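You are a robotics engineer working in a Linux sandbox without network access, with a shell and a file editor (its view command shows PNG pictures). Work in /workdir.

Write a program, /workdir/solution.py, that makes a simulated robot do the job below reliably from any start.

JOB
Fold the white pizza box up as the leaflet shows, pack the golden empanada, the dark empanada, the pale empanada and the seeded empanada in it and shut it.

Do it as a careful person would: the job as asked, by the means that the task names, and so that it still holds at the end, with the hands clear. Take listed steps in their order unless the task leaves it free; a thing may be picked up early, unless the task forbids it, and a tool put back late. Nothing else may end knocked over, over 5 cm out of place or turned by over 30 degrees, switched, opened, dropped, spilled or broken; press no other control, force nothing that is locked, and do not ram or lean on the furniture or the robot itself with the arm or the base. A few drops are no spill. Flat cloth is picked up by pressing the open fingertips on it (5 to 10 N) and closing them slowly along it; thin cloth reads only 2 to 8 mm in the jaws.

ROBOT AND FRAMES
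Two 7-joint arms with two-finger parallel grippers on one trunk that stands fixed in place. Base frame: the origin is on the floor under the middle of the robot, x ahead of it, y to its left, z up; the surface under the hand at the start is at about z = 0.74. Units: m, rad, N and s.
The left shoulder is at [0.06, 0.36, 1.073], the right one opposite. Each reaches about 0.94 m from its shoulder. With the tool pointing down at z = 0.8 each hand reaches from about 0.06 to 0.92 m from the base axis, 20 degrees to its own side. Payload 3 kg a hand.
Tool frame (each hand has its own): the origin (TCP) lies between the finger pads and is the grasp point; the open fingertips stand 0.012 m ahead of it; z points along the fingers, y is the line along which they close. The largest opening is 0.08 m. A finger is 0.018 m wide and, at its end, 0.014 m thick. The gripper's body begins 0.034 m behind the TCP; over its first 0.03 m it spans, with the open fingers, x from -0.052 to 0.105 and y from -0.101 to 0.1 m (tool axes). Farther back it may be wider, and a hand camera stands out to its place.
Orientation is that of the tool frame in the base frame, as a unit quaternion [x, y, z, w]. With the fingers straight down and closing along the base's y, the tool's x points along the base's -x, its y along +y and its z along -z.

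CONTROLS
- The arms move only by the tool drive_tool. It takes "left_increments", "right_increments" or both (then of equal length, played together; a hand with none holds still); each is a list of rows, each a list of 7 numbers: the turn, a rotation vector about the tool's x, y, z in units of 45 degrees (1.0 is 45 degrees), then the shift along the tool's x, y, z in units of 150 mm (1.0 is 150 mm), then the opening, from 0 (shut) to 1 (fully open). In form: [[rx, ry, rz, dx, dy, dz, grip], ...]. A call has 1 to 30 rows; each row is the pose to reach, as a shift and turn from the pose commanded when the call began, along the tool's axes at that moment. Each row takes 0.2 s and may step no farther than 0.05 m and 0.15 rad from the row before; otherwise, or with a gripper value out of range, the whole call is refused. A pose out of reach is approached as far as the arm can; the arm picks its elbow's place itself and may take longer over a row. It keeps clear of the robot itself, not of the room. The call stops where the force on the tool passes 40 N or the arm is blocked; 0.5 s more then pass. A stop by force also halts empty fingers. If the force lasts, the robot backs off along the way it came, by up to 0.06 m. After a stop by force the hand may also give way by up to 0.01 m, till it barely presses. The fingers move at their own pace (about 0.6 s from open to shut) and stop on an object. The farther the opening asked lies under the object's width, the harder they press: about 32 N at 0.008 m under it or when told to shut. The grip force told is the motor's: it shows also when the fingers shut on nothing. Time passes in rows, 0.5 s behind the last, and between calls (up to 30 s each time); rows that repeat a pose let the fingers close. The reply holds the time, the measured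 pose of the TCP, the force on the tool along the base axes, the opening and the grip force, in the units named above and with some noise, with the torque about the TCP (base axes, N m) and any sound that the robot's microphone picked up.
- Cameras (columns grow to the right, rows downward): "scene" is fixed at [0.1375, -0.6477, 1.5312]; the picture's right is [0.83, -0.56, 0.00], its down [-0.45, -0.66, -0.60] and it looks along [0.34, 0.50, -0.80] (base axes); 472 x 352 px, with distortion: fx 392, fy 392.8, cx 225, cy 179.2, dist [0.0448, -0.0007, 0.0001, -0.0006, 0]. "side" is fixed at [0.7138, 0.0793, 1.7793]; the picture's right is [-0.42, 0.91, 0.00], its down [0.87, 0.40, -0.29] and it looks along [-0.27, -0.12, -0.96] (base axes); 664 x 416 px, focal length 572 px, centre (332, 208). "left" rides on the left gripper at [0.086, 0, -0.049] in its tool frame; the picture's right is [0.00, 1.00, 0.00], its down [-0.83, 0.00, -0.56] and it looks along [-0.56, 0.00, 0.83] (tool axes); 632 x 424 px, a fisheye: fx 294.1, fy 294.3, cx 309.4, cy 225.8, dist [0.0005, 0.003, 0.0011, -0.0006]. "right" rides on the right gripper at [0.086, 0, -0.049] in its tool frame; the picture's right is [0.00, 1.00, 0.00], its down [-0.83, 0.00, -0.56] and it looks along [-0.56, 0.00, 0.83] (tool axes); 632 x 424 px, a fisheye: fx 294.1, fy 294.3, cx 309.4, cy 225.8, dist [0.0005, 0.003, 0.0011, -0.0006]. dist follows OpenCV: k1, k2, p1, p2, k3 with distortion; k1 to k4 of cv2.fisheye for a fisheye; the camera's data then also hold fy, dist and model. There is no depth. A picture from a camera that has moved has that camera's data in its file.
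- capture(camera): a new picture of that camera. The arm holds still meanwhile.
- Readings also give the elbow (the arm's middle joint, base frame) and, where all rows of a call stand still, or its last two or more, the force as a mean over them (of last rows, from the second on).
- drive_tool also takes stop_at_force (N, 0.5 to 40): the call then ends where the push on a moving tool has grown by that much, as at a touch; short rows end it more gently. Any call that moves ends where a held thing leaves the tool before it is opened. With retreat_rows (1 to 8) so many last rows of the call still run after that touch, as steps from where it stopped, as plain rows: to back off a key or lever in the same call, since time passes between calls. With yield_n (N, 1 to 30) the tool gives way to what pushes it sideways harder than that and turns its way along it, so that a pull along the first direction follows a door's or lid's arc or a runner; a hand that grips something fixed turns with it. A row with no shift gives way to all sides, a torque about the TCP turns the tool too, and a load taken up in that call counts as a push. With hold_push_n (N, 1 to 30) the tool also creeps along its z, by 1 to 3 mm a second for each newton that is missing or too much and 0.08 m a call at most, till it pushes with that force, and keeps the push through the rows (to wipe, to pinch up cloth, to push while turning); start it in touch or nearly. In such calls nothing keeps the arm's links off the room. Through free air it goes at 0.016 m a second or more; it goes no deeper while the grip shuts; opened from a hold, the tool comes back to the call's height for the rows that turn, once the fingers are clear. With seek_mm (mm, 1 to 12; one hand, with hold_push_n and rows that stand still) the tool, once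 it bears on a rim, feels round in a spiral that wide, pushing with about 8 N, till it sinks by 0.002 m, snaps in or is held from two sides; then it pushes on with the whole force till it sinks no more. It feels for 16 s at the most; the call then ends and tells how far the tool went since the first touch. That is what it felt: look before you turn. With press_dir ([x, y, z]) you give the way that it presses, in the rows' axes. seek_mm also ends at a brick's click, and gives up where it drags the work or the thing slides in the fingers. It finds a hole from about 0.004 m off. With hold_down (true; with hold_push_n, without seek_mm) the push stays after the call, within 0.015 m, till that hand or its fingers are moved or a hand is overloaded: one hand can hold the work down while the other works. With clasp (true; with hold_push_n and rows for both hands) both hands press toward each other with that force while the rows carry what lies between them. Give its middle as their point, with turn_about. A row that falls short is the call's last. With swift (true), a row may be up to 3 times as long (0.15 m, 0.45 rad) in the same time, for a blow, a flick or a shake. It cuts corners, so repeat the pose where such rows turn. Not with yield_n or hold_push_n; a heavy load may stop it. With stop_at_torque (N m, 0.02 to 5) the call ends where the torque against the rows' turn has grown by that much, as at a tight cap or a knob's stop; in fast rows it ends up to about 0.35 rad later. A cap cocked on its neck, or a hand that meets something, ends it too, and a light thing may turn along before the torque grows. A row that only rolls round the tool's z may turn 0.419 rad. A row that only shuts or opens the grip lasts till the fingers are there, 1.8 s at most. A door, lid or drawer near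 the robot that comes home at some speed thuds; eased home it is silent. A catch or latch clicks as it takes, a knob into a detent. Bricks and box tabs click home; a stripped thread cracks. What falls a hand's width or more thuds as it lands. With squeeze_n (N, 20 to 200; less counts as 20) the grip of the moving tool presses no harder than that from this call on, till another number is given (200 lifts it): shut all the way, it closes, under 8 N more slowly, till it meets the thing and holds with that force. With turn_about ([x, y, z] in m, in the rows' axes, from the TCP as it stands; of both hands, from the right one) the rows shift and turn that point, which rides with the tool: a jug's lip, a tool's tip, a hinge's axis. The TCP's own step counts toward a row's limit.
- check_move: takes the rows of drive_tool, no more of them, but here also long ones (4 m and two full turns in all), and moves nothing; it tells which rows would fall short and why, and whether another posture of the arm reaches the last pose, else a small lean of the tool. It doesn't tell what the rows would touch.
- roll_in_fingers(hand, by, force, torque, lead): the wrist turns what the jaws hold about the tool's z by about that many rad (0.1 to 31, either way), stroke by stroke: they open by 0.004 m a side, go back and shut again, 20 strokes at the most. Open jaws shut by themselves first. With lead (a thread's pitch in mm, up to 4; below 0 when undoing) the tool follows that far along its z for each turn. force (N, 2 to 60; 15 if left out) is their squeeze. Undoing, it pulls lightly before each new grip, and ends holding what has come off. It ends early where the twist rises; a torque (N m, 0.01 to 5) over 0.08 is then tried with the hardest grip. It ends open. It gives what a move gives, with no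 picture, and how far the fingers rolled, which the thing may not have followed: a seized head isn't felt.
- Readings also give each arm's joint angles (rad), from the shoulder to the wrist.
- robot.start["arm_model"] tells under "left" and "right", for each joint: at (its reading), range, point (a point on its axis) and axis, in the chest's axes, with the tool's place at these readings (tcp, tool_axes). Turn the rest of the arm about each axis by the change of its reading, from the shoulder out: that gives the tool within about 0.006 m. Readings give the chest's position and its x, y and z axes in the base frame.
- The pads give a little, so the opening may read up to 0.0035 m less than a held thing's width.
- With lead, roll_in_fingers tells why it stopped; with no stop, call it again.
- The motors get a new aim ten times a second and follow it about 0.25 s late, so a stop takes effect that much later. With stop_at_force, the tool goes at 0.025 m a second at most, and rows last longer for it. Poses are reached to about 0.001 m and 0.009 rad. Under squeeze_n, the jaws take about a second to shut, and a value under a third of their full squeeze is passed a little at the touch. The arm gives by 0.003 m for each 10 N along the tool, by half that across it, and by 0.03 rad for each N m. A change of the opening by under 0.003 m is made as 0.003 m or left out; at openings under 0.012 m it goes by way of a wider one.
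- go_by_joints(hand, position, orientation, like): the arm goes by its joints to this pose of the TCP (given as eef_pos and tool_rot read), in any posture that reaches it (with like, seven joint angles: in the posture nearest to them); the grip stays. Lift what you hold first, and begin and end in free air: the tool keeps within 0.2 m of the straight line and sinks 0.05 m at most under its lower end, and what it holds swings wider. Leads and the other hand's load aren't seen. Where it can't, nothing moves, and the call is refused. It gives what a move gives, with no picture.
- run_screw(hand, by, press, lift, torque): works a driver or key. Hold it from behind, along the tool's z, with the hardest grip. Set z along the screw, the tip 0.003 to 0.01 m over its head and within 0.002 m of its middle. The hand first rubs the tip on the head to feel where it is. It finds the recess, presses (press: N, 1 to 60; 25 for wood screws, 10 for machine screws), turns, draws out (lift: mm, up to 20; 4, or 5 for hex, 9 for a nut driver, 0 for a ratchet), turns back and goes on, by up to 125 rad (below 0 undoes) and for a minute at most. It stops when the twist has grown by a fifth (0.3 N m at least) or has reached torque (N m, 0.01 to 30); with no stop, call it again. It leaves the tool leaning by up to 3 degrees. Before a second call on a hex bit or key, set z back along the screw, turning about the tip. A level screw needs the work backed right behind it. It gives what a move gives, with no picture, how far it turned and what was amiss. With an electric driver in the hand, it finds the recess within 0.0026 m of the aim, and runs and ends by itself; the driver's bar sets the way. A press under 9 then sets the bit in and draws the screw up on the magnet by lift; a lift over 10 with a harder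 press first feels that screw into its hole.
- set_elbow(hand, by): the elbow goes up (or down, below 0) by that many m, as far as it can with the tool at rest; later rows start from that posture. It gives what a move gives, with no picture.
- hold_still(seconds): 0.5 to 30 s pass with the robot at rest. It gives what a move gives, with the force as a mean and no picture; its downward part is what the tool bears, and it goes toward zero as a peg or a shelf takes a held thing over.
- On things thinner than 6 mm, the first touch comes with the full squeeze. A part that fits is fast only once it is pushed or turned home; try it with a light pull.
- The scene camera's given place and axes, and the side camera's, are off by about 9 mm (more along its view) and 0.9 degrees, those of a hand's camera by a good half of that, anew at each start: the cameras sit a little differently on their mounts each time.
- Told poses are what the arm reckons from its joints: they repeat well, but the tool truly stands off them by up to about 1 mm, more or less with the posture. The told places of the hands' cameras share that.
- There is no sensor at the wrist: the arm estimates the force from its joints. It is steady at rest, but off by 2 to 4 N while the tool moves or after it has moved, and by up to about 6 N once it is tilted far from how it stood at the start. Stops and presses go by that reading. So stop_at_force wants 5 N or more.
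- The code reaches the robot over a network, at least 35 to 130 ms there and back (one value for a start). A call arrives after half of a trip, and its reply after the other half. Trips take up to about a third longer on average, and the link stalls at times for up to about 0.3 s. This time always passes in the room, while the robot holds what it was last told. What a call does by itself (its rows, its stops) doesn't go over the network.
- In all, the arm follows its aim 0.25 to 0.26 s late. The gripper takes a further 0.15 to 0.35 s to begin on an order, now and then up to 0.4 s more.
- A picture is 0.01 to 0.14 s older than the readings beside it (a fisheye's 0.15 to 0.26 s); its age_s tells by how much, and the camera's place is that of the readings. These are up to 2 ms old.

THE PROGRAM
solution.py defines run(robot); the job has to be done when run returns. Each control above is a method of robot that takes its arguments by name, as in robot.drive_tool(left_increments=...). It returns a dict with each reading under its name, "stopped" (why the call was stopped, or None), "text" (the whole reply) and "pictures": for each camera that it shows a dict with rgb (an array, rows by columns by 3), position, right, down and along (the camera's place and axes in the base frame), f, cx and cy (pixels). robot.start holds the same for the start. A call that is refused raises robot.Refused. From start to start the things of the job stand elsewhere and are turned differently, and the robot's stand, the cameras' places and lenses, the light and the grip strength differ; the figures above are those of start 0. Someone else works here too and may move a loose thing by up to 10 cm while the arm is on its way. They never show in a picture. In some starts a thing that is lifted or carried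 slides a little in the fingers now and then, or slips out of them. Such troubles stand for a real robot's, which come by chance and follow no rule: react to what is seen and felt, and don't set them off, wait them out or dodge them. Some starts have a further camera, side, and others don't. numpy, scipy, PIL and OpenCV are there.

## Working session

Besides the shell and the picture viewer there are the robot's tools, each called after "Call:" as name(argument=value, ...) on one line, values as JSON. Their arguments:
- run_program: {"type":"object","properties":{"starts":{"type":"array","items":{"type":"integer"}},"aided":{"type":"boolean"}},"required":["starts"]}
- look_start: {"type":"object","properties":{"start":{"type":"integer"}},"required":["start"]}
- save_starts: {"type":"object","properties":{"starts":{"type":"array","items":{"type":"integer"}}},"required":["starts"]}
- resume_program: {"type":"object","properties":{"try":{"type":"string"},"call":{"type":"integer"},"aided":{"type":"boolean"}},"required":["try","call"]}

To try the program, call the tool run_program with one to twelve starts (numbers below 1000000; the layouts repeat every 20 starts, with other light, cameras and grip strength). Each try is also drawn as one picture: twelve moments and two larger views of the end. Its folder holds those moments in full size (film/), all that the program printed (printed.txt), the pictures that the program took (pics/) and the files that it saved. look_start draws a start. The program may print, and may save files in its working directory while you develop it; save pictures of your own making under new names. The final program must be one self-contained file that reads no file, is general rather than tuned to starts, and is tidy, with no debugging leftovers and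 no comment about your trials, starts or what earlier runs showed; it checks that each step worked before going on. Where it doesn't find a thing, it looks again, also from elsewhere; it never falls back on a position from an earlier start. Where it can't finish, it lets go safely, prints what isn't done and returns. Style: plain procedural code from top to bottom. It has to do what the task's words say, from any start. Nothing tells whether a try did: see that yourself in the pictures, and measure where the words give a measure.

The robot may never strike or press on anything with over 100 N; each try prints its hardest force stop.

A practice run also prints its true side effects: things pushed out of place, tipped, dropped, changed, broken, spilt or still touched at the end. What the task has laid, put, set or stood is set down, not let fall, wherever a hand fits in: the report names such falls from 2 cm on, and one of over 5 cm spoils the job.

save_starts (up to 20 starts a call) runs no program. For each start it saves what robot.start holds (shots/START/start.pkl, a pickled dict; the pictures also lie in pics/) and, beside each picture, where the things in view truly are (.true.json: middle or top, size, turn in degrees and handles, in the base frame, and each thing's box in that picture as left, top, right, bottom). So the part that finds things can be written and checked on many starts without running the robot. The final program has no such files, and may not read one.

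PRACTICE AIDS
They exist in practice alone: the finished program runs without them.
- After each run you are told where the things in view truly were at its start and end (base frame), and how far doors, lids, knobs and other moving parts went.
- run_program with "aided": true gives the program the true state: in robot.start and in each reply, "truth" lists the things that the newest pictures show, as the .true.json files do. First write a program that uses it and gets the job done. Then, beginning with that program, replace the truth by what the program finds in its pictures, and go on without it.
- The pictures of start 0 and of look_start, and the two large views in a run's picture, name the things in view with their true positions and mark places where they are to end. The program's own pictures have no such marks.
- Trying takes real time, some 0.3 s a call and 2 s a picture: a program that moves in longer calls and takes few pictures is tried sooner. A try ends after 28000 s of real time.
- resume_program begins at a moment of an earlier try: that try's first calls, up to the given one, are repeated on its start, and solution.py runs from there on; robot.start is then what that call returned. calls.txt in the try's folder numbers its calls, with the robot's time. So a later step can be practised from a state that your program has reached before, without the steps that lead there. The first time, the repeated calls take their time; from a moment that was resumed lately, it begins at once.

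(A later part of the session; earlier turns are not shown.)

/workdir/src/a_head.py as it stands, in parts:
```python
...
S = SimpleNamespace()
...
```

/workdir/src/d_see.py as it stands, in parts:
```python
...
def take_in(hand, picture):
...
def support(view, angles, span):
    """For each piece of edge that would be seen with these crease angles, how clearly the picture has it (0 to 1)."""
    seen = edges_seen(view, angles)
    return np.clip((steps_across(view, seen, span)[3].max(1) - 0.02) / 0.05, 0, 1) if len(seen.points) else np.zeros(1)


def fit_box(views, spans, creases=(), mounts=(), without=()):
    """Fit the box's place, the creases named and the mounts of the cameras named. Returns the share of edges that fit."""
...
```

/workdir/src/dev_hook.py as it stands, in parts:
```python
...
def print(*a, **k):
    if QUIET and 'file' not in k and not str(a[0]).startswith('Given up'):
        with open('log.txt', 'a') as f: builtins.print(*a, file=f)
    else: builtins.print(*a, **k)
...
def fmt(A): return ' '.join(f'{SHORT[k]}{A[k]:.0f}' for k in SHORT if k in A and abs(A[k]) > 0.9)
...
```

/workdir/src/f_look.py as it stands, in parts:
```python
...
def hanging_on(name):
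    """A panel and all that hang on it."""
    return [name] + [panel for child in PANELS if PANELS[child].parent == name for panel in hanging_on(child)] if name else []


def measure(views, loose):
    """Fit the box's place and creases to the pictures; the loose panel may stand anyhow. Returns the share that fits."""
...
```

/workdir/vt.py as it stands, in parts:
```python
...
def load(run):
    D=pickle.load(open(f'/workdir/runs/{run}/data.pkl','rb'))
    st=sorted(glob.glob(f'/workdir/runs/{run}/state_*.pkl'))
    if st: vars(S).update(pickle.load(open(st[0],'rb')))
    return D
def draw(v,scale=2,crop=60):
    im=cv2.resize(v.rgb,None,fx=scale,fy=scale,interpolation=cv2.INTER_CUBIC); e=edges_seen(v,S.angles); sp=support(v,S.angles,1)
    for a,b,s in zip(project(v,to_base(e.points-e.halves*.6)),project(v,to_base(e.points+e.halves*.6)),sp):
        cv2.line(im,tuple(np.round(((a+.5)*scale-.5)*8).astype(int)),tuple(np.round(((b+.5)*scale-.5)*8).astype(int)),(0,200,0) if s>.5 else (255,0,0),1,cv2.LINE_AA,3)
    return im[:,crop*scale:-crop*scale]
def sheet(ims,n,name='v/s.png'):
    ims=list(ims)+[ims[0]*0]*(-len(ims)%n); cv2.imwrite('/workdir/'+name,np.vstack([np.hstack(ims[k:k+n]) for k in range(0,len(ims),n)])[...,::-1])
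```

```bash
cd /workdir; tail -32 runs/071_start32/log.txt | cut -c1-220; echo; tail -42 runs/071_start36/log.txt | cut -c1-200; echo; tail -60 runs/071_start37/log.txt | cut -c1-170
```

```text
   !355 right hand OOR: row 1 (row 1: the arm would meet the robot's body; short by 0.032 m and 0.0 rad) ['let_go', 'park', 'fly', 'rise']
  363 look [  0.442  -0.26  178.222] exp -21 89 6 sh0.92 nW88 fW86 nF84 fF87 nB87 fB87 err -1.5 1.7 0.1  PICS 2
[363] slide [  0.46  -0.35 184.  ]
   !367 right hand OOR: row 1 (row 1: joint 4 at its end (1 is at the shoulder); short by 0.008 m and 0.0 rad) ['g', 'slide', 'come_down']
  379 look [  0.442  -0.261 178.244] exp -20 88 6 sh0.95 nW87 fW86 nF84 fF87 nB88 fB87 err -1.0 0.7 0.1  PICS 2
[379] slide [  0.46  -0.35 184.  ]
   !383 right hand OOR: row 1 (row 1: joint 4 at its end (1 is at the shoulder); short by 0.008 m and 0.0 rad) ['g', 'slide', 'come_down']
   !386 right hand OOR: row 5 (row 5: the arm would meet the robot's body; short by 0.009 m and 0.017 rad) ['attempt', '<lambda>', 'g', 'slide']
   !387 right hand OOR: row 1 (row 1: the arm would meet the robot's body; short by 0.032 m and 0.0 rad) ['bring_to', 'attempt', 'let_go', 'rise']
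   !390 right hand OOR: row 1 (row 1: the arm would meet the robot's body; short by 0.032 m and 0.0 rad) ['attempt', 'let_go', 'park', 'rise']
   !391 right hand OOR: row 1 (row 1: the arm would meet the robot's body; short by 0.032 m and 0.0 rad) ['let_go', 'park', 'fly', 'rise']
   !392 right hand OOR: row 1 (row 1: the arm would meet the robot's body; short by 0.03 m and 0.14 rad) ['park', 'fly', 'reach']
   !394 right hand OOR: row 1 (row 1: the arm would meet the robot's body; short by 0.03 m and 0.14 rad) ['park', 'fly', 'reach']
   !396 right hand OOR: row 1 (row 1: the arm would meet the robot's body; short by 0.03 m and 0.14 rad) ['park', 'fly', 'reach']
  404 look [  0.442  -0.26  178.255] exp -21 89 6 sh0.93 nW87 fW86 nF84 fF87 nB87 fB87 err -1.3 1.4 0.1 fF=85 PICS 2
[404] slide [  0.46  -0.35 184.  ]
   !408 right hand OOR: row 1 (row 1: joint 4 at its end (1 is at the shoulder); short by 0.008 m and 0.0 rad) ['g', 'slide', 'come_down']
   !411 right hand OOR: row 2 (row 2: the arm would meet the robot's body; short by 0.004 m and 0.0 rad) ['attempt', '<lambda>', 'g', 'slide']
   !412 right hand OOR: row 1 (row 1: the arm would meet the robot's body; short by 0.033 m and 0.0 rad) ['bring_to', 'attempt', 'let_go', 'rise']
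   !415 right hand OOR: row 1 (row 1: the arm would meet the robot's body; short by 0.033 m and 0.0 rad) ['attempt', 'let_go', 'park', 'rise']
   !416 right hand OOR: row 1 (row 1: the arm would meet the robot's body; short by 0.033 m and 0.0 rad) ['let_go', 'park', 'fly', 'rise']
   !417 right hand OOR: row 1 (row 1: the arm would meet the robot's body; short by 0.031 m and 0.122 rad) ['park', 'fly', 'reach']
   !419 right hand OOR: row 1 (row 1: the arm would meet the robot's body; short by 0.031 m and 0.122 rad) ['park', 'fly', 'reach']
   !421 right hand OOR: row 1 (row 1: the arm would meet the robot's body; short by 0.031 m and 0.122 rad) ['park', 'fly', 'reach']
  429 look [  0.442  -0.261 178.213] exp -21 89 6 sh0.92 nW87 fW86 nF84 fF87 nB87 fB88 err -1.6 1.3 0.1 fF=85 PICS 2
[429] slide [  0.46  -0.35 184.  ]
   !433 right hand OOR: row 1 (row 1: joint 4 at its end (1 is at the shoulder); short by 0.008 m and 0.0 rad) ['g', 'slide', 'come_down']
   !436 right hand OOR: row 5 (row 5: the arm would meet the robot's body; short by 0.008 m and 0.017 rad) ['attempt', '<lambda>', 'g', 'slide']
   !437 right hand OOR: row 1 (row 1: the arm would meet the robot's body; short by 0.032 m and 0.0 rad) ['bring_to', 'attempt', 'let_go', 'rise']
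   !440 right hand OOR: row 1 (row 1: the arm would meet the robot's body; short by 0.032 m and 0.0 rad) ['attempt', 'let_go', 'park', 'rise']
   !441 right hand OOR: row 1 (row 1: the arm would meet the robot's body; short by 0.032 m and 0.0 rad) ['let_go', 'park', 'fly', 'rise']
  449 look [  0.442  -0.26  178.228] exp -21 89 6 sh0.92 nW87 fW86 nF84 fF87 nB88 fB87 err -1.2 1.6 0.1  PICS 2

[490] pick [  0.659   0.255 236.   ]
[504] put [  0.045   0.037 180.   ] -180.0
  513 look [  0.501  -0.086 184.285] exp -1 -1 -0 sh0.83 nW92 fW90 F90 T81 I98 Bk36 Lid-2 Fl80 nG92 fG91 nF90 fF90 nB86 fB85 err -0.9 -0.6 -0.2 
      emp dark0.87[  43   38 -184] seed0.75[-47  39   8]
      emp pale0.76 seed0.73 gold0.60 gold0.59 gold0.58 seed0.53
[516] pick [  0.613   0.441 180.   ]
the empanada is no longer there
  525 look [  0.501  -0.086 184.38 ] exp 0 -0 -0 sh0.86 nW92 fW90 F90 T81 I98 Bk35 Lid-2 Fl80 nG91 fG90 nF90 fF90 nB86 fB85 err -0.9 -0.6 -0.3 
      emp dark0.88[  44   36 -184] gold0.73[-41  39 -12]
      emp pale0.77 seed0.74 gold0.60 gold0.59 gold0.57 gold0.56
[528] pick [  0.422   0.441 180.   ]
the empanada is no longer there
  537 look [  0.501  -0.085 184.346] exp 0 0 0 sh0.87 nW92 fW90 F90 T81 I98 Bk35 Lid-2 Fl80 nG92 fG90 nF90 fF90 nB86 fB85 err -0.7 -0.4 -0.3 
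      emp dark0.87[  44   37 -184] gold0.74[-49  39   8]
      emp pale0.76 seed0.74 gold0.60 gold0.57 gold0.57 gold0.56
[540] pick [  0.652   0.11  232.   ]
[554] put [-0.045 -0.031  0.   ] -180.0
  563 look [  0.501  -0.085 184.498] exp -0 1 -0 sh0.87 nW91 fW90 F90 T81 I98 Bk35 Lid-2 Fl80 nG92 fG91 nF90 fF90 nB86 fB85 err -0.4 -0.5 -0.1 
      emp dark0.88[  44   38 -184] pale0.80[-45 -30   0] gold0.73[-47  39   8]
      emp pale0.87[-49 -39  -4] seed0.73 gold0.61 gold0.57 gold0.57 gold0.56
[566] pick [  0.424   0.441 180.   ]
the empanada is no longer there
  575 look [  0.5    -0.085 184.525] exp -0 -0 -0 sh0.87 nW92 fW90 F90 T81 I98 Bk35 Lid-3 Fl80 nG92 fG90 nF90 fF90 nB86 fB85 err -0.5 -0.7 -0.1 
      emp dark0.87[  44   38 -185] pale0.80[-45 -30  -1] seed0.73[-47  39   7]
      emp pale0.85[-48 -39  -5] seed0.73 gold0.60 gold0.57 gold0.57 gold0.56
[578] pick [  0.592   0.162 240.   ]
the empanada is no longer there
  590 look [  0.501  -0.084 184.525] exp 0 0 0 sh0.87 nW91 fW90 F90 T81 I98 Bk35 Lid-2 Fl80 nG91 fG91 nF90 fF90 nB86 fB85 err -0.2 -0.5 -0.1 
      emp dark0.85[  44   38 -185] pale0.80[-45 -30  -1] gold0.73[-49  39   7]
      emp pale0.85[-49 -39  -5] seed0.74 gold0.61 gold0.57 gold0.57 gold0.56
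[593] pick [  0.424   0.441 180.   ]
the empanada is no longer there
  602 look [  0.5    -0.085 184.519] exp -0 -0 0 sh0.86 nW92 fW90 F90 T81 I98 Bk35 Lid-2 Fl80 nG92 fG90 nF90 fF90 nB86 fB85 err -0.7 -0.5 -0.1 
      emp dark0.85[  43   38 -185] pale0.80[-45 -30  -1] gold0.74[-49  39   7]
      emp pale0.85[-48 -39  -5] seed0.73 gold0.61 gold0.57 gold0.56 gold0.56
[605] pick [  0.422   0.441 180.   ]
the empanada is no longer there
  614 look [  0.5    -0.085 184.533] exp 0 -0 -0 sh0.85 nW92 fW90 F90 T81 I98 Bk36 Lid-3 Fl80 nG92 fG90 nF90 fF90 nB86 fB85 err -0.6 -0.7 -0.1 
      emp dark0.85[  43   38 -185] pale0.79[-45 -30  -1] gold0.74[-49  39   7]
      emp pale0.85[-48 -39  -5] seed0.74 gold0.60 gold0.57 gold0.56 gold0.56
[617] pick [  0.676   0.194 240.   ]
[631] put [  0.045  -0.031 180.   ] -180.0

  467 look [  0.501  -0.083 183.88 ] exp 1 -0 -0 sh0.90 nW91 fW90 F90 T81 I98 Bk35 Lid-2 Fl75 nG91 fG91 nF90 fF90 nB87 fB86 err -0.1 0.2 0.1 
  472 look [  0.502  -0.084 183.864] exp 1 -1 0 sh0.89 nW90 fW89 F90 T81 I98 Bk35 Lid-1 Fl75 nG91 fG91 nF90 fF90 nB88 fB86 err 0.5 -0.7 0.2 
      emp 
      emp dark0.80 pale0.80 seed0.76 gold0.74
[475] pick [  0.459   0.3   344.   ]
the empanada has moved
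  487 look [  0.502  -0.084 183.848] exp -0 -0 0 sh0.87 nW90 fW89 F90 T81 I98 Bk35 Lid-2 Fl75 nG91 fG91 nF90 fF90 nB87 fB86 err 0.4 -0.8 0.2 
      emp 
      emp dark0.81 pale0.79 seed0.76 gold0.75
[490] pick [  0.473   0.274 348.   ]
   !498 stopped in row 1 (left hand): the force on the tool changed by as much as was asked; the commanded pose now lies on the row's line, as far along as th ['pack', 'g
the left hand was stopped: stopped in row 1 (left hand): the force on the tool changed by as much as was asked; the commanded pose now lies on the row's line, as far alon
  506 look [  0.502  -0.084 183.863] exp 0 0 -0 sh0.87 nW90 fW90 F90 T81 I98 Bk34 Fl75 nG91 fG91 nF90 fF90 nB87 fB86 err 0.5 -0.6 0.2 
      emp 
      emp dark0.81 pale0.81 seed0.76 gold0.75
[509] pick [  0.474   0.273 344.   ]
   !517 stopped in row 1 (left hand): the force on the tool passed its limit at 40 N (the readings are from after the stop) ['pack', 'g', 'pick']
the left hand was stopped: stopped in row 1 (left hand): the force on the tool passed its limit at 40 N (the readings are from after the stop); the commanded pose is now 
  523 look [  0.502  -0.084 183.83 ] exp 0 -0 0 sh0.89 nW91 fW89 F90 T81 I98 Bk35 Lid-1 Fl75 nG91 fG90 nF90 fF90 nB87 fB86 err 0.6 -0.7 0.3 
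      emp 
      emp pale0.81 dark0.81 seed0.77 gold0.75
[526] pick [  0.474   0.273 344.   ]
   !534 stopped in row 1 (left hand): the force on the tool passed its limit at 40 N (the readings are from after the stop) ['pack', 'g', 'pick']
the left hand was stopped: stopped in row 1 (left hand): the force on the tool passed its limit at 40 N (the readings are from after the stop); the commanded pose is now 
  540 look [  0.502  -0.084 183.902] exp -0 0 -0 sh0.90 nW91 fW89 F90 T81 I98 Bk34 Fl74 nG90 fG90 nF90 fF90 nB87 fB86 err 0.2 -0.4 0.2 
      emp 
      emp dark0.81 pale0.79 seed0.77 gold0.75
[543] pick [  0.473   0.274 348.   ]
   !551 stopped in row 1 (left hand): the force on the tool changed by as much as was asked; the commanded pose now lies on the row's line, as far along as th ['pack', 'g
the left hand was stopped: stopped in row 1 (left hand): the force on the tool changed by as much as was asked; the commanded pose now lies on the row's line, as far alon
  557 look [  0.502  -0.085 183.843] exp 0 -1 0 sh0.89 nW90 fW89 F90 T81 I98 Bk35 Lid-1 Fl74 nG91 fG91 nF90 fF90 nB87 fB85 err 0.5 -1.3 0.2 
      emp 
      emp dark0.80 pale0.79 seed0.76 gold0.74
[560] pick [  0.474   0.273 344.   ]
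   !568 stopped in row 1 (left hand): the force on the tool passed its limit at 40 N (the readings are from after the stop) ['pack', 'g', 'pick']
the left hand was stopped: stopped in row 1 (left hand): the force on the tool passed its limit at 40 N (the readings are from after the stop); the commanded pose is now 
  574 look [  0.502  -0.084 183.806] exp 0 0 0 sh0.88 nW90 fW89 F90 T81 I98 Bk35 Lid-1 Fl74 nG91 fG91 nF90 fF90 nB87 fB86 err 0.6 -1.1 0.3 
      emp 
      emp pale0.80 dark0.79 seed0.75 gold0.75
[577] pick [  0.474   0.273 344.   ]
   !585 stopped in row 1 (left hand): the force on the tool passed its limit at 40 N (the readings are from after the stop) ['pack', 'g', 'pick']
the left hand was stopped: stopped in row 1 (left hand): the force on the tool passed its limit at 40 N (the readings are from after the stop); the commanded pose is now 
  591 look [  0.502  -0.084 183.794] exp -0 0 0 sh0.89 nW90 fW89 F90 T81 I98 Bk35 Lid-1 Fl74 nG91 fG91 nF90 fF90 nB87 fB86 err 0.6 -1.1 0.3 
      emp 
      emp pale0.80 dark0.79 seed0.76 gold0.75
[594] pick [  0.474   0.273 344.   ]
   !602 stopped in row 1 (left hand): the force on the tool passed its limit at 40 N (the readings are from after the stop) ['pack', 'g', 'pick']
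the left hand was stopped: stopped in row 1 (left hand): the force on the tool passed its limit at 40 N (the readings are from after the stop); the commanded pose is now 
  608 look [  0.502  -0.084 183.806] exp 0 0 -0 sh0.89 nW91 fW89 F90 T81 I98 Bk35 Lid-1 Fl74 nG91 fG91 nF90 fF90 nB87 fB86 err 0.6 -1.0 0.3 
      emp 
      emp dark0.80 pale0.80 seed0.76 gold0.74
[611] pick [  0.474   0.273 344.   ]
   !619 stopped in row 1 (left hand): the force on the tool changed by as much as was asked; the commanded pose now lies on the row's line, as far along as th ['pack', 'g
the left hand was stopped: stopped in row 1 (left hand): the force on the tool changed by as much as was asked; the commanded pose now lies on the row's line, as far alon
  625 look [  0.502  -0.084 183.817] exp 0 -0 -0 sh0.89 nW90 fW89 F90 T81 I98 Bk35 Fl74 nG91 fG91 nF90 fF90 nB87 fB86 err 0.8 -1.2 0.3 
      emp 
      emp dark0.80 pale0.79 seed0.75 gold0.75
[628] pick [  0.474   0.273 344.   ]
   !636 stopped in row 1 (left hand): the force on the tool passed its limit at 40 N (the readings are from after the stop) ['pack', 'g', 'pick']
the left hand was stopped: stopped in row 1 (left hand): the force on the tool passed its limit at 40 N (the readings are from after the stop); the commanded pose is now 
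```

```bash
cd /workdir; cat > cl.py <<'E'
import pickle,sys,numpy as np
from scipy.spatial.transform import Rotation as R
np.set_printoptions(precision=3,suppress=True,linewidth=220)
C=pickle.load(open(f'/workdir/runs/{sys.argv[1]}/calls.pkl','rb')); h=sys.argv[2]; a,b=int(sys.argv[3]),int(sys.argv[4])
for c in C:
    if a<=c['n']<=b:
        r=c['r']; M=R.from_quat(r[h+'_tool_rot']).as_matrix()
        print(c['n'],c['name'][:5],[s for s in c['stack'] if s not in('drive','move','g')][-2:],np.array(r[h+'_eef_pos']),f"yaw{np.degrees(np.arctan2(M[1,0],M[0,0]))%360:.0f}",'f',np.round(r[h+'_ft_force']).astype(int),f"w{r[h+'_width']*1000:.1f}/{r[h+'_grasp_force']:.1f}",'q',np.round(r[h+'_joint angles'],2),'e',np.round(r[h+'_elbow'],2),(c['extra'] or [''])[0][:40])
E
python3 cl.py 071_start37 left 475 520; python3 - <<'E'
import pickle,numpy as np
C=pickle.load(open('/workdir/runs/071_start37/calls.pkl','rb'))
for c in C:
    if c['n'] in (476,480,483,496,497,498,516,517,640):
        print(c['n'],{k[:4]:(t['centre'],t['yaw']) for k,t in c['T'].items() if 'empan' in k})
E
```

```text
476 drive ['fly', 'reach'] [0.508 0.286 0.891] yaw164 f [-1  1  0] w79.6/0.1 q [-0.17  0.05  0.33  2.55 -0.03  0.54 -0.09] e [0.16 0.35 1.39] 
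477 hold_ ['snap', 'wait'] [0.508 0.286 0.891] yaw164 f [0 1 0] w79.6/0.1 q [-0.17  0.05  0.33  2.55 -0.03  0.54 -0.09] e [0.16 0.35 1.39] 
479 drive ['fly', 'reach'] [0.461 0.299 0.827] yaw160 f [-1 -1 -1] w65.7/0.1 q [-0.17  0.14  0.3   2.7  -0.13  0.31 -0.1 ] e [0.18 0.36 1.38] 
480 hold_ ['snap', 'wait'] [0.461 0.299 0.827] yaw160 f [-1 -1  0] w65.7/0.0 q [-0.17  0.14  0.3   2.7  -0.13  0.31 -0.1 ] e [0.18 0.36 1.38] 
482 hold_ ['holds', 'wait'] [0.461 0.299 0.827] yaw160 f [-1  0  0] w65.7/0.0 q [-0.17  0.14  0.3   2.7  -0.13  0.31 -0.1 ] e [0.18 0.36 1.38] 
483 drive ['pack', 'grip'] [0.461 0.299 0.827] yaw160 f [-1  0  0] w57.8/0.2 q [-0.17  0.14  0.3   2.7  -0.13  0.31 -0.1 ] e [0.18 0.36 1.38] 
484 drive ['fly', 'rise'] [0.461 0.298 0.994] yaw160 f [-1  1 -2] w57.8/0.1 q [-0.2  -0.34  0.36  2.63  0.16  0.84 -0.32] e [0.03 0.33 1.4 ] 
485 drive ['fly', 'reach'] [ 0.563 -0.08   1.025] yaw184 f [ 0  0 -2] w79.6/0.1 q [ 0.26  0.69  0.57  1.26 -0.07  1.54  0.84] e [0.29 0.25 1.27] 
486 hold_ ['snap', 'wait'] [ 0.563 -0.08   1.025] yaw184 f [ 0  0 -1] w79.6/0.0 q [ 0.26  0.69  0.57  1.27 -0.07  1.54  0.84] e [0.3  0.25 1.27] 
488 drive ['fly', 'reach'] [0.563 0.236 1.002] yaw180 f [-1  0  0] w79.6/0.1 q [-0.24  0.23  0.48  1.94 -0.01  1.37  0.26] e [0.21 0.36 1.36] 
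489 hold_ ['snap', 'wait'] [0.563 0.236 1.002] yaw180 f [-1  0  0] w79.6/0.0 q [-0.24  0.23  0.48  1.94 -0.01  1.37  0.26] e [0.21 0.36 1.36] 
491 drive ['fly', 'reach'] [0.523 0.264 0.891] yaw168 f [0 2 1] w79.6/0.1 q [-0.26  0.1   0.46  2.49 -0.09  0.56  0.06] e [0.17 0.35 1.38] 
492 hold_ ['snap', 'wait'] [0.522 0.264 0.891] yaw168 f [-2  1  0] w79.6/0.0 q [-0.26  0.1   0.46  2.49 -0.08  0.56  0.06] e [0.17 0.35 1.38] 
494 drive ['fly', 'reach'] [0.476 0.273 0.827] yaw160 f [-1  1  0] w65.7/0.0 q [-0.31  0.19  0.47  2.64 -0.26  0.34  0.04] e [0.2  0.37 1.37] 
495 hold_ ['snap', 'wait'] [0.476 0.273 0.827] yaw160 f [-1  1  0] w65.7/0.1 q [-0.31  0.19  0.47  2.64 -0.26  0.34  0.04] e [0.2  0.37 1.37] 
497 drive ['pack', 'pick'] [0.476 0.273 0.8  ] yaw160 f [ 0  0 -1] w65.7/0.1 q [-0.25  0.28  0.38  2.62 -0.38  0.28  0.13] e [0.22 0.37 1.36] 
498 drive ['pack', 'pick'] [0.475 0.273 0.784] yaw160 f [-1  0  1] w65.7/0.0 q [-0.22  0.34  0.34  2.6  -0.43  0.25  0.16] e [0.24 0.37 1.34] stopped in row 1 (left hand): the force 
499 hold_ ['holds', 'wait'] [0.475 0.273 0.784] yaw160 f [-1  0  1] w65.7/0.0 q [-0.2   0.34  0.32  2.6  -0.44  0.24  0.18] e [0.24 0.37 1.35] 
500 drive ['pack', 'grip'] [0.475 0.273 0.784] yaw160 f [-1  0  1] w57.8/0.0 q [-0.2   0.34  0.32  2.6  -0.44  0.24  0.18] e [0.24 0.37 1.35] 
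501 drive ['fly', 'rise'] [0.474 0.271 0.994] yaw160 f [-1  0 -2] w57.8/0.0 q [-0.31 -0.31  0.52  2.58  0.21  0.84 -0.3 ] e [0.05 0.31 1.4 ] 
502 drive ['fly', 'reach'] [ 0.563 -0.082  1.022] yaw184 f [0 2 0] w79.6/0.0 q [ 0.19  0.73  0.69  1.27 -0.16  1.54  0.89] e [0.3  0.26 1.27] 
503 hold_ ['reach', 'wait'] [ 0.563 -0.082  1.022] yaw184 f [0 2 0] w79.6/0.2 q [ 0.19  0.73  0.69  1.27 -0.16  1.54  0.89] e [0.3  0.26 1.27] 
504 drive ['fly', 'reach'] [ 0.563 -0.08   1.025] yaw184 f [-1 -2  0] w79.6/0.0 q [ 0.18  0.72  0.69  1.28 -0.15  1.54  0.89] e [0.3  0.26 1.27] 
505 hold_ ['snap', 'wait'] [ 0.563 -0.079  1.025] yaw184 f [-1 -1  0] w79.6/0.0 q [ 0.18  0.72  0.69  1.27 -0.15  1.54  0.89] e [0.3  0.26 1.27] 
507 drive ['fly', 'reach'] [0.563 0.237 1.003] yaw180 f [ 0  1 -1] w79.6/0.2 q [-0.38  0.25  0.63  1.94 -0.05  1.38  0.28] e [0.21 0.37 1.36] 
508 hold_ ['snap', 'wait'] [0.563 0.236 1.003] yaw180 f [ 0  1 -1] w79.6/0.1 q [-0.38  0.25  0.63  1.94 -0.05  1.38  0.28] e [0.21 0.37 1.36] 
510 drive ['fly', 'reach'] [0.523 0.259 0.891] yaw164 f [-1 -1 -1] w79.6/0.0 q [-0.41  0.12  0.61  2.48 -0.12  0.56  0.02] e [0.18 0.36 1.38] 
511 hold_ ['snap', 'wait'] [0.523 0.259 0.891] yaw164 f [-1 -1 -1] w79.6/0.1 q [-0.41  0.12  0.61  2.48 -0.12  0.56  0.02] e [0.18 0.36 1.38] 
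513 drive ['fly', 'reach'] [0.476 0.271 0.827] yaw156 f [-1  0  0] w65.7/0.1 q [-0.44  0.21  0.58  2.63 -0.34  0.36  0.04] e [0.2  0.38 1.37] 
514 hold_ ['snap', 'wait'] [0.476 0.271 0.827] yaw156 f [-1  0  0] w65.7/0.0 q [-0.44  0.21  0.58  2.63 -0.34  0.36  0.04] e [0.2  0.38 1.37] 
516 drive ['pack', 'pick'] [0.476 0.271 0.801] yaw156 f [-1  1  0] w65.7/0.2 q [-0.36  0.3   0.48  2.6  -0.48  0.3   0.14] e [0.23 0.38 1.35] 
517 drive ['pack', 'pick'] [0.476 0.27  0.783] yaw156 f [0 0 0] w65.7/0.0 q [-0.31  0.36  0.41  2.58 -0.55  0.27  0.19] e [0.24 0.38 1.34] stopped in row 1 (left hand): the force 
518 hold_ ['holds', 'wait'] [0.476 0.271 0.783] yaw156 f [ 0 -1  0] w65.7/0.0 q [-0.3   0.36  0.41  2.58 -0.55  0.27  0.19] e [0.24 0.38 1.34] 
519 drive ['pack', 'grip'] [0.476 0.271 0.783] yaw156 f [0 0 0] w57.8/0.0 q [-0.3   0.36  0.41  2.58 -0.55  0.27  0.19] e [0.24 0.38 1.34] 
520 drive ['fly', 'rise'] [0.476 0.272 0.995] yaw156 f [-1  1 -2] w57.8/0.0 q [-0.44 -0.32  0.65  2.56  0.26  0.86 -0.4 ] e [0.05 0.3  1.39] 
476 {'gold': ([0.46, 0.299, 0.767], -23.0), 'dark': ([0.436, 0.223, 0.767], -16.0), 'pale': ([0.575, 0.257, 0.767], -14.0), 'seed': ([0.547, 0.183, 0.767], -21.0)}
480 {'gold': ([0.475, 0.272, 0.767], -24.0), 'dark': ([0.436, 0.223, 0.767], -16.0), 'pale': ([0.575, 0.257, 0.767], -14.0), 'seed': ([0.547, 0.183, 0.767], -21.0)}
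483 {'gold': ([0.475, 0.272, 0.767], -24.0), 'dark': ([0.436, 0.223, 0.767], -16.0), 'pale': ([0.575, 0.257, 0.767], -14.0), 'seed': ([0.547, 0.183, 0.767], -21.0)}
497 {'gold': ([0.475, 0.272, 0.767], -24.0), 'dark': ([0.436, 0.223, 0.767], -16.0), 'pale': ([0.575, 0.257, 0.767], -14.0), 'seed': ([0.547, 0.183, 0.767], -21.0)}
498 {'gold': ([0.476, 0.272, 0.767], -24.0), 'dark': ([0.435, 0.222, 0.766], -16.0), 'pale': ([0.575, 0.257, 0.767], -14.0), 'seed': ([0.547, 0.182, 0.767], -21.0)}
516 {'gold': ([0.476, 0.272, 0.767], -24.0), 'dark': ([0.435, 0.222, 0.767], -16.0), 'pale': ([0.575, 0.257, 0.767], -14.0), 'seed': ([0.547, 0.182, 0.767], -21.0)}
517 {'gold': ([0.476, 0.272, 0.767], -24.0), 'dark': ([0.435, 0.22, 0.767], -17.0), 'pale': ([0.575, 0.257, 0.767], -14.0), 'seed': ([0.547, 0.182, 0.767], -21.0)}
640 {'gold': ([0.476, 0.272, 0.767], -24.0), 'dark': ([0.433, 0.218, 0.767], -15.0), 'pale': ([0.575, 0.257, 0.767], -14.0), 'seed': ([0.547, 0.182, 0.767], -21.0)}
```

```bash
cd /workdir; grep -v "^   !" runs/071_start32/log.txt | head -32 | cut -c1-130; python3 cl.py 071_start32 right 363 392 | cut -c1-200; grep -h "has moved" -A1 runs/071_*/log.txt | grep look | cut -c1-70
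```

```text
survey [  0.386  -0.202 183.124] leaflet [  0.664  -0.29  -12.   ] board [ 0.482  0.112 48.   ] edge 0.222
   true [  0.387  -0.203 183.144]
  41 look [  0.386  -0.202 183.134] exp -0 0 -0 sh1.00  err -1.3 1.1 -0.0 
[41] slide [  0.41  -0.23 158.  ]
  60 look [  0.405  -0.23  164.886] exp -4 -1 -7 sh0.98  err -1.9 0.7 -0.0 
[60] slide [  0.41  -0.23 158.  ]
  79 look [  0.409  -0.231 159.55 ] exp -0 -1 -2 sh0.94  err -1.8 0.3 -0.0 
[79] fold_up near wall 155.752
  111 look [  0.41   -0.232 159.936] exp 1 -0 -0 sh0.92 nW88 nF-13 nB-13 err -1.4 -0.1 -0.1 
[111] fold_up far wall 155.752
  140 look [  0.411  -0.233 160.081] exp 1 -1 -0 sh0.93 nW88 fW86 nF-13 fF-12 nB-14 fB-13 err -1.2 -0.3 0.1 
[140] slide [  0.49  -0.25 176.  ]
  154 look [  0.49   -0.249 176.126] exp -0 1 -0 sh0.95 nW87 fW86 nF-12 fF-12 nB-13 fB-13 err -1.4 1.3 -0.0 
[154] fold_ear near front ear 146.903
  177 look [  0.49   -0.249 176.104] exp -0 -1 0 sh0.94 nW87 fW86 nF83 fF-13 nB-13 fB-13 err -1.5 0.7 0.0 
[177] fold_ear near back ear 150.442
  201 look [  0.49   -0.248 176.066] exp 1 1 0 sh0.94 nW87 fW86 nF84 fF-13 nB86 fB-12 err -1.4 2.2 -0.1 
[201] slide [  0.445  -0.26  178.   ]
  215 look [  0.444  -0.261 178.1  ] exp -1 -1 -0 sh0.96 nW88 fW86 nF83 fF-12 nB88 fB-13 err -1.5 0.3 -0.0 
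[215] fold_ear far front ear 146.903
  241 look [  0.443  -0.261 178.745] exp -1 0 -1 sh0.93 nW88 fW84 nF83 fF87 nB87 fB-13 err -0.9 0.3 0.1 
[241] fold_ear far back ear 150.442
  266 look [  0.442  -0.261 178.242] exp -1 -0 1 sh0.92 nW88 fW86 nF84 fF87 nB86 fB87 err -1.4 1.2 0.1 
[266] slide [  0.46  -0.35 184.  ]
  282 look [  0.443  -0.261 178.234] exp -20 88 6 sh0.94 nW87 fW85 nF84 fF87 nB86 fB87 err -0.7 0.8 0.1  PICS 2
[282] slide [  0.46  -0.35 184.  ]
  298 look [  0.442  -0.261 178.242] exp -20 88 6 sh0.95 nW87 fW85 nF84 fF87 nB88 fB88 err -0.9 0.6 0.1  PICS 2
[298] slide [  0.46  -0.35 184.  ]
  323 look [  0.442  -0.26  178.256] exp -21 89 6 sh0.93 nW87 fW86 nF84 fF87 nB88 fB88 err -1.2 1.4 0.1  PICS 2
[323] slide [  0.46  -0.35 184.  ]
  343 look [  0.442  -0.26  178.225] exp -21 89 6 sh0.91 nW87 fW86 nF85 fF87 nB87 fB88 err -1.5 1.4 0.1 nF=82 PICS 2
[343] slide [  0.46  -0.35 184.  ]
364 drive ['fly', 'reach'] [ 0.338 -0.257  0.827] yaw268 f [1 1 0] w39.5/0.1 q [ 1.14 -0.12 -0.97  3.02 -0.64  0.18 -0.73] e [ 0.13 -0.38  1.39] 
365 hold_ ['snap', 'wait'] [ 0.339 -0.257  0.827] yaw268 f [1 0 0] w39.5/0.0 q [ 1.14 -0.12 -0.97  3.02 -0.64  0.18 -0.73] e [ 0.13 -0.38  1.39] 
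367 drive ['slide', 'come_down'] [ 0.339 -0.257  0.814] yaw268 f [1 1 1] w39.5/0.1 q [ 1.27 -0.02 -1.02  3.04 -0.4   0.08 -0.9 ] e [ 0.14 -0.35  1.39] right hand out of reach, approached as f
368 drive ['slide', 'grip'] [ 0.339 -0.257  0.814] yaw268 f [1 1 1] w0.0/26.0 q [ 1.27 -0.02 -1.02  3.04 -0.4   0.08 -0.89] e [ 0.14 -0.35  1.39] 
369 drive ['<lambda>', 'slide'] [ 0.339 -0.257  0.816] yaw268 f [1 1 1] w0.0/26.0 q [ 1.25 -0.03 -1.02  3.03 -0.44  0.09 -0.87] e [ 0.14 -0.35  1.39] 
370 drive ['<lambda>', 'slide'] [ 0.357 -0.357  0.816] yaw273 f [1 0 1] w0.0/25.8 q [ 1.29 -0.06 -1.45  3.03 -0.54  0.09 -1.25] e [ 0.14 -0.39  1.39] 
371 drive ['let_go', 'rise'] [ 0.357 -0.357  0.88 ] yaw273 f [ 2 -1  0] w0.0/25.9 q [ 0.78 -0.56 -1.05  3.01 -0.93  0.6  -1.01] e [ 0.02 -0.5   1.36] 
372 drive ['fly', 'reach'] [ 0.356 -0.357  0.88 ] yaw273 f [ 2 -1  0] w0.0/26.0 q [ 0.78 -0.56 -1.05  3.01 -0.93  0.6  -1.01] e [ 0.02 -0.5   1.36] 
373 go_by ['let_go', 'park'] [ 0.357 -0.357  0.88 ] yaw273 f [ 2 -1  0] w0.0/25.7 q [ 0.78 -0.56 -1.05  3.01 -0.93  0.6  -1.01] e [ 0.02 -0.5   1.36] 
374 drive ['fly', 'reach'] [ 0.525 -0.407  0.983] yaw184 f [0 2 0] w80.2/0.0 q [ 0.86  0.15 -0.96  2.15  0.06  1.28 -0.22] e [ 0.17 -0.33  1.38] 
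375 hold_ ['snap', 'wait'] [ 0.525 -0.407  0.983] yaw184 f [0 2 0] w80.2/0.1 q [ 0.86  0.15 -0.96  2.15  0.06  1.28 -0.22] e [ 0.17 -0.33  1.38] 
377 drive ['fly', 'reach'] [ 0.503 -0.323  1.002] yaw178 f [1 0 0] w80.2/0.0 q [ 0.95 -0.   -0.88  2.21  0.04  1.32  0.09] e [ 0.14 -0.36  1.39] 
378 hold_ ['snap', 'wait'] [ 0.503 -0.323  1.002] yaw178 f [1 0 0] w80.2/0.0 q [ 0.95 -0.   -0.88  2.21  0.04  1.32  0.09] e [ 0.14 -0.36  1.39] 
380 drive ['fly', 'reach'] [ 0.339 -0.259  0.827] yaw268 f [ 1 -2  1] w39.9/0.0 q [ 1.22 -0.13 -1.08  3.02 -0.72  0.18 -0.68] e [ 0.13 -0.39  1.39] 
381 hold_ ['snap', 'wait'] [ 0.339 -0.258  0.827] yaw268 f [ 0 -2  1] w39.9/0.0 q [ 1.22 -0.13 -1.08  3.02 -0.72  0.18 -0.68] e [ 0.13 -0.39  1.39] 
383 drive ['slide', 'come_down'] [ 0.339 -0.258  0.814] yaw268 f [ 0 -1  1] w39.9/0.1 q [ 1.39 -0.02 -1.16  3.04 -0.43  0.07 -0.88] e [ 0.14 -0.35  1.39] right hand out of reach, approached as f
384 drive ['slide', 'grip'] [ 0.339 -0.258  0.814] yaw268 f [ 0 -1  1] w0.0/25.3 q [ 1.39 -0.02 -1.16  3.04 -0.43  0.07 -0.88] e [ 0.14 -0.35  1.39] 
385 drive ['<lambda>', 'slide'] [ 0.339 -0.259  0.815] yaw268 f [1 0 0] w0.0/25.8 q [ 1.37 -0.03 -1.15  3.04 -0.48  0.08 -0.85] e [ 0.14 -0.35  1.39] 
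386 drive ['<lambda>', 'slide'] [ 0.345 -0.29   0.816] yaw270 f [1 0 0] w0.0/25.4 q [ 1.39 -0.05 -1.34  3.03 -0.63  0.09 -0.88] e [ 0.14 -0.37  1.39] right hand out of reach, approached as f
387 drive ['let_go', 'rise'] [ 0.345 -0.29   0.816] yaw270 f [1 0 0] w0.0/25.5 q [ 1.39 -0.05 -1.34  3.03 -0.63  0.09 -0.89] e [ 0.14 -0.37  1.39] right hand out of reach, approached as f
388 drive ['fly', 'reach'] [ 0.345 -0.29   0.816] yaw270 f [1 0 0] w0.0/25.6 q [ 1.39 -0.05 -1.34  3.03 -0.63  0.09 -0.89] e [ 0.14 -0.37  1.39] 
389 go_by ['let_go', 'park'] [ 0.345 -0.29   0.816] yaw270 f [1 0 0] w0.0/26.3 q [ 1.39 -0.05 -1.34  3.03 -0.63  0.09 -0.89] e [ 0.14 -0.37  1.39] 
390 drive ['park', 'rise'] [ 0.345 -0.29   0.816] yaw270 f [1 0 0] w0.0/26.1 q [ 1.39 -0.05 -1.34  3.03 -0.63  0.09 -0.89] e [ 0.14 -0.37  1.39] right hand out of reach, approached as f
391 drive ['fly', 'rise'] [ 0.345 -0.29   0.816] yaw270 f [1 0 0] w0.0/25.0 q [ 1.39 -0.05 -1.34  3.03 -0.63  0.09 -0.89] e [ 0.14 -0.37  1.39] right hand out of reach, approached as f
392 drive ['fly', 'reach'] [ 0.345 -0.29   0.816] yaw270 f [1 0 0] w0.0/25.8 q [ 1.39 -0.05 -1.34  3.03 -0.63  0.09 -0.89] e [ 0.14 -0.37  1.39] right hand out of reach, approached as f
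  150 look [  0.447  -0.202 152.177] exp 0 -0 -0 sh0.77 nW88 fW-5 nF-1
  609 look [  0.492  -0.07  184.375] exp -0 -1 -0 sh0.87 nW91 fW90 F90
  608 look [  0.501  -0.078 183.703] exp -2 -2 -0 sh0.83 nW91 fW89 F90
  624 look [  0.498  -0.132 181.818] exp 0 -0 0 sh0.82 nW92 fW89 F90 T
  103 look [  0.466  -0.199 154.864] exp 0 0 -0 sh0.97 nW7 nF-1 err -0
  647 look [  0.494  -0.094 184.302] exp 2 2 0 sh0.89 nW92 fW89 F90 T8
  487 look [  0.502  -0.084 183.848] exp -0 -0 0 sh0.87 nW90 fW89 F90 
```

```bash
cd /workdir; cat > /tmp/b.py <<'E'
exec(open('/workdir/vt.py').read())
D=load('071_start21')
ims=[]
for k,d in enumerate(D):
    if d.get('loose')=='far wall' and d['call']<140:
        S.box=d['box'].copy(); S.angles=dict(d['angles']); S.mount=d['mount']; S.fast={}
        views=[take_in(x['hand'],x['pic']) for x in D[k:k+d['n']]]
        print(d['call'],fmt(S.angles)); moving=hanging_on('far wall')
        fit_box(views,(12,8,5),without=moving)
        for a in np.arange(0,115,4.5):
            print(a,[round((support(v,{**S.angles,'far wall':a},1)-.4).sum(),1) for v in views],end='; ')
        print(); print(measure(views,'far wall'),fmt(S.angles)); ims+=[draw(v) for v in views]
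        S.angles.update({'far wall':87,'far front ear':-14,'far back ear':-14}); print(fit_box(views,(4,3,2),moving),fmt(S.angles)); ims+=[draw(v) for v in views]
sheet([i[:640,100:-100] for i in ims],2)
E
python3 /tmp/b.py
```

```text
130 nW87 fW88 nF-13 nB-13
0.0 [np.float32(43.7), np.float32(55.2)]; 4.5 [np.float32(43.7), np.float32(45.7)]; 9.0 [np.float32(43.7), np.float32(43.6)]; 13.5 [np.float32(43.8), np.float32(43.3)]; 18.0 [np.float32(43.8), np.float32(47.2)]; 22.5 [np.float32(43.5), np.float32(47.2)]; 27.0 [np.float32(43.5), np.float32(47.7)]; 31.5 [np.float32(43.5), np.float32(47.9)]; 36.0 [np.float32(43.8), np.float32(47.9)]; 40.5 [np.float32(43.1), np.float32(47.8)]; 45.0 [np.float32(43.2), np.float32(46.9)]; 49.5 [np.float32(43.5), np.float32(46.8)]; 54.0 [np.float32(43.7), np.float32(46.8)]; 58.5 [np.float32(43.7), np.float32(47.4)]; 63.0 [np.float32(44.1), np.float32(47.4)]; 67.5 [np.float32(43.8), np.float32(47.2)]; 72.0 [np.float32(43.3), np.float32(46.3)]; 76.5 [np.float32(42.8), np.float32(46.2)]; 81.0 [np.float32(41.3), np.float32(43.6)]; 85.5 [np.float32(50.9), np.float32(47.8)]; 90.0 [np.float32(40.3), np.float32(43.8)]; 94.5 [np.float32(40.3), np.float32(41.6)]; 99.0 [np.float32(39.7), np.float32(41.6)]; 103.5 [np.float32(39.7), np.float32(41.0)]; 108.0 [np.float32(41.8), np.float32(41.0)]; 112.5 [np.float32(42.5), np.float32(41.0)]; 
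0.773109243697479 nW88 fW-5 nF-14 fF14 nB-13 fB14
0.911504424778761 nW88 fW86 nF-14 fF-14 nB-13 fB-13
```

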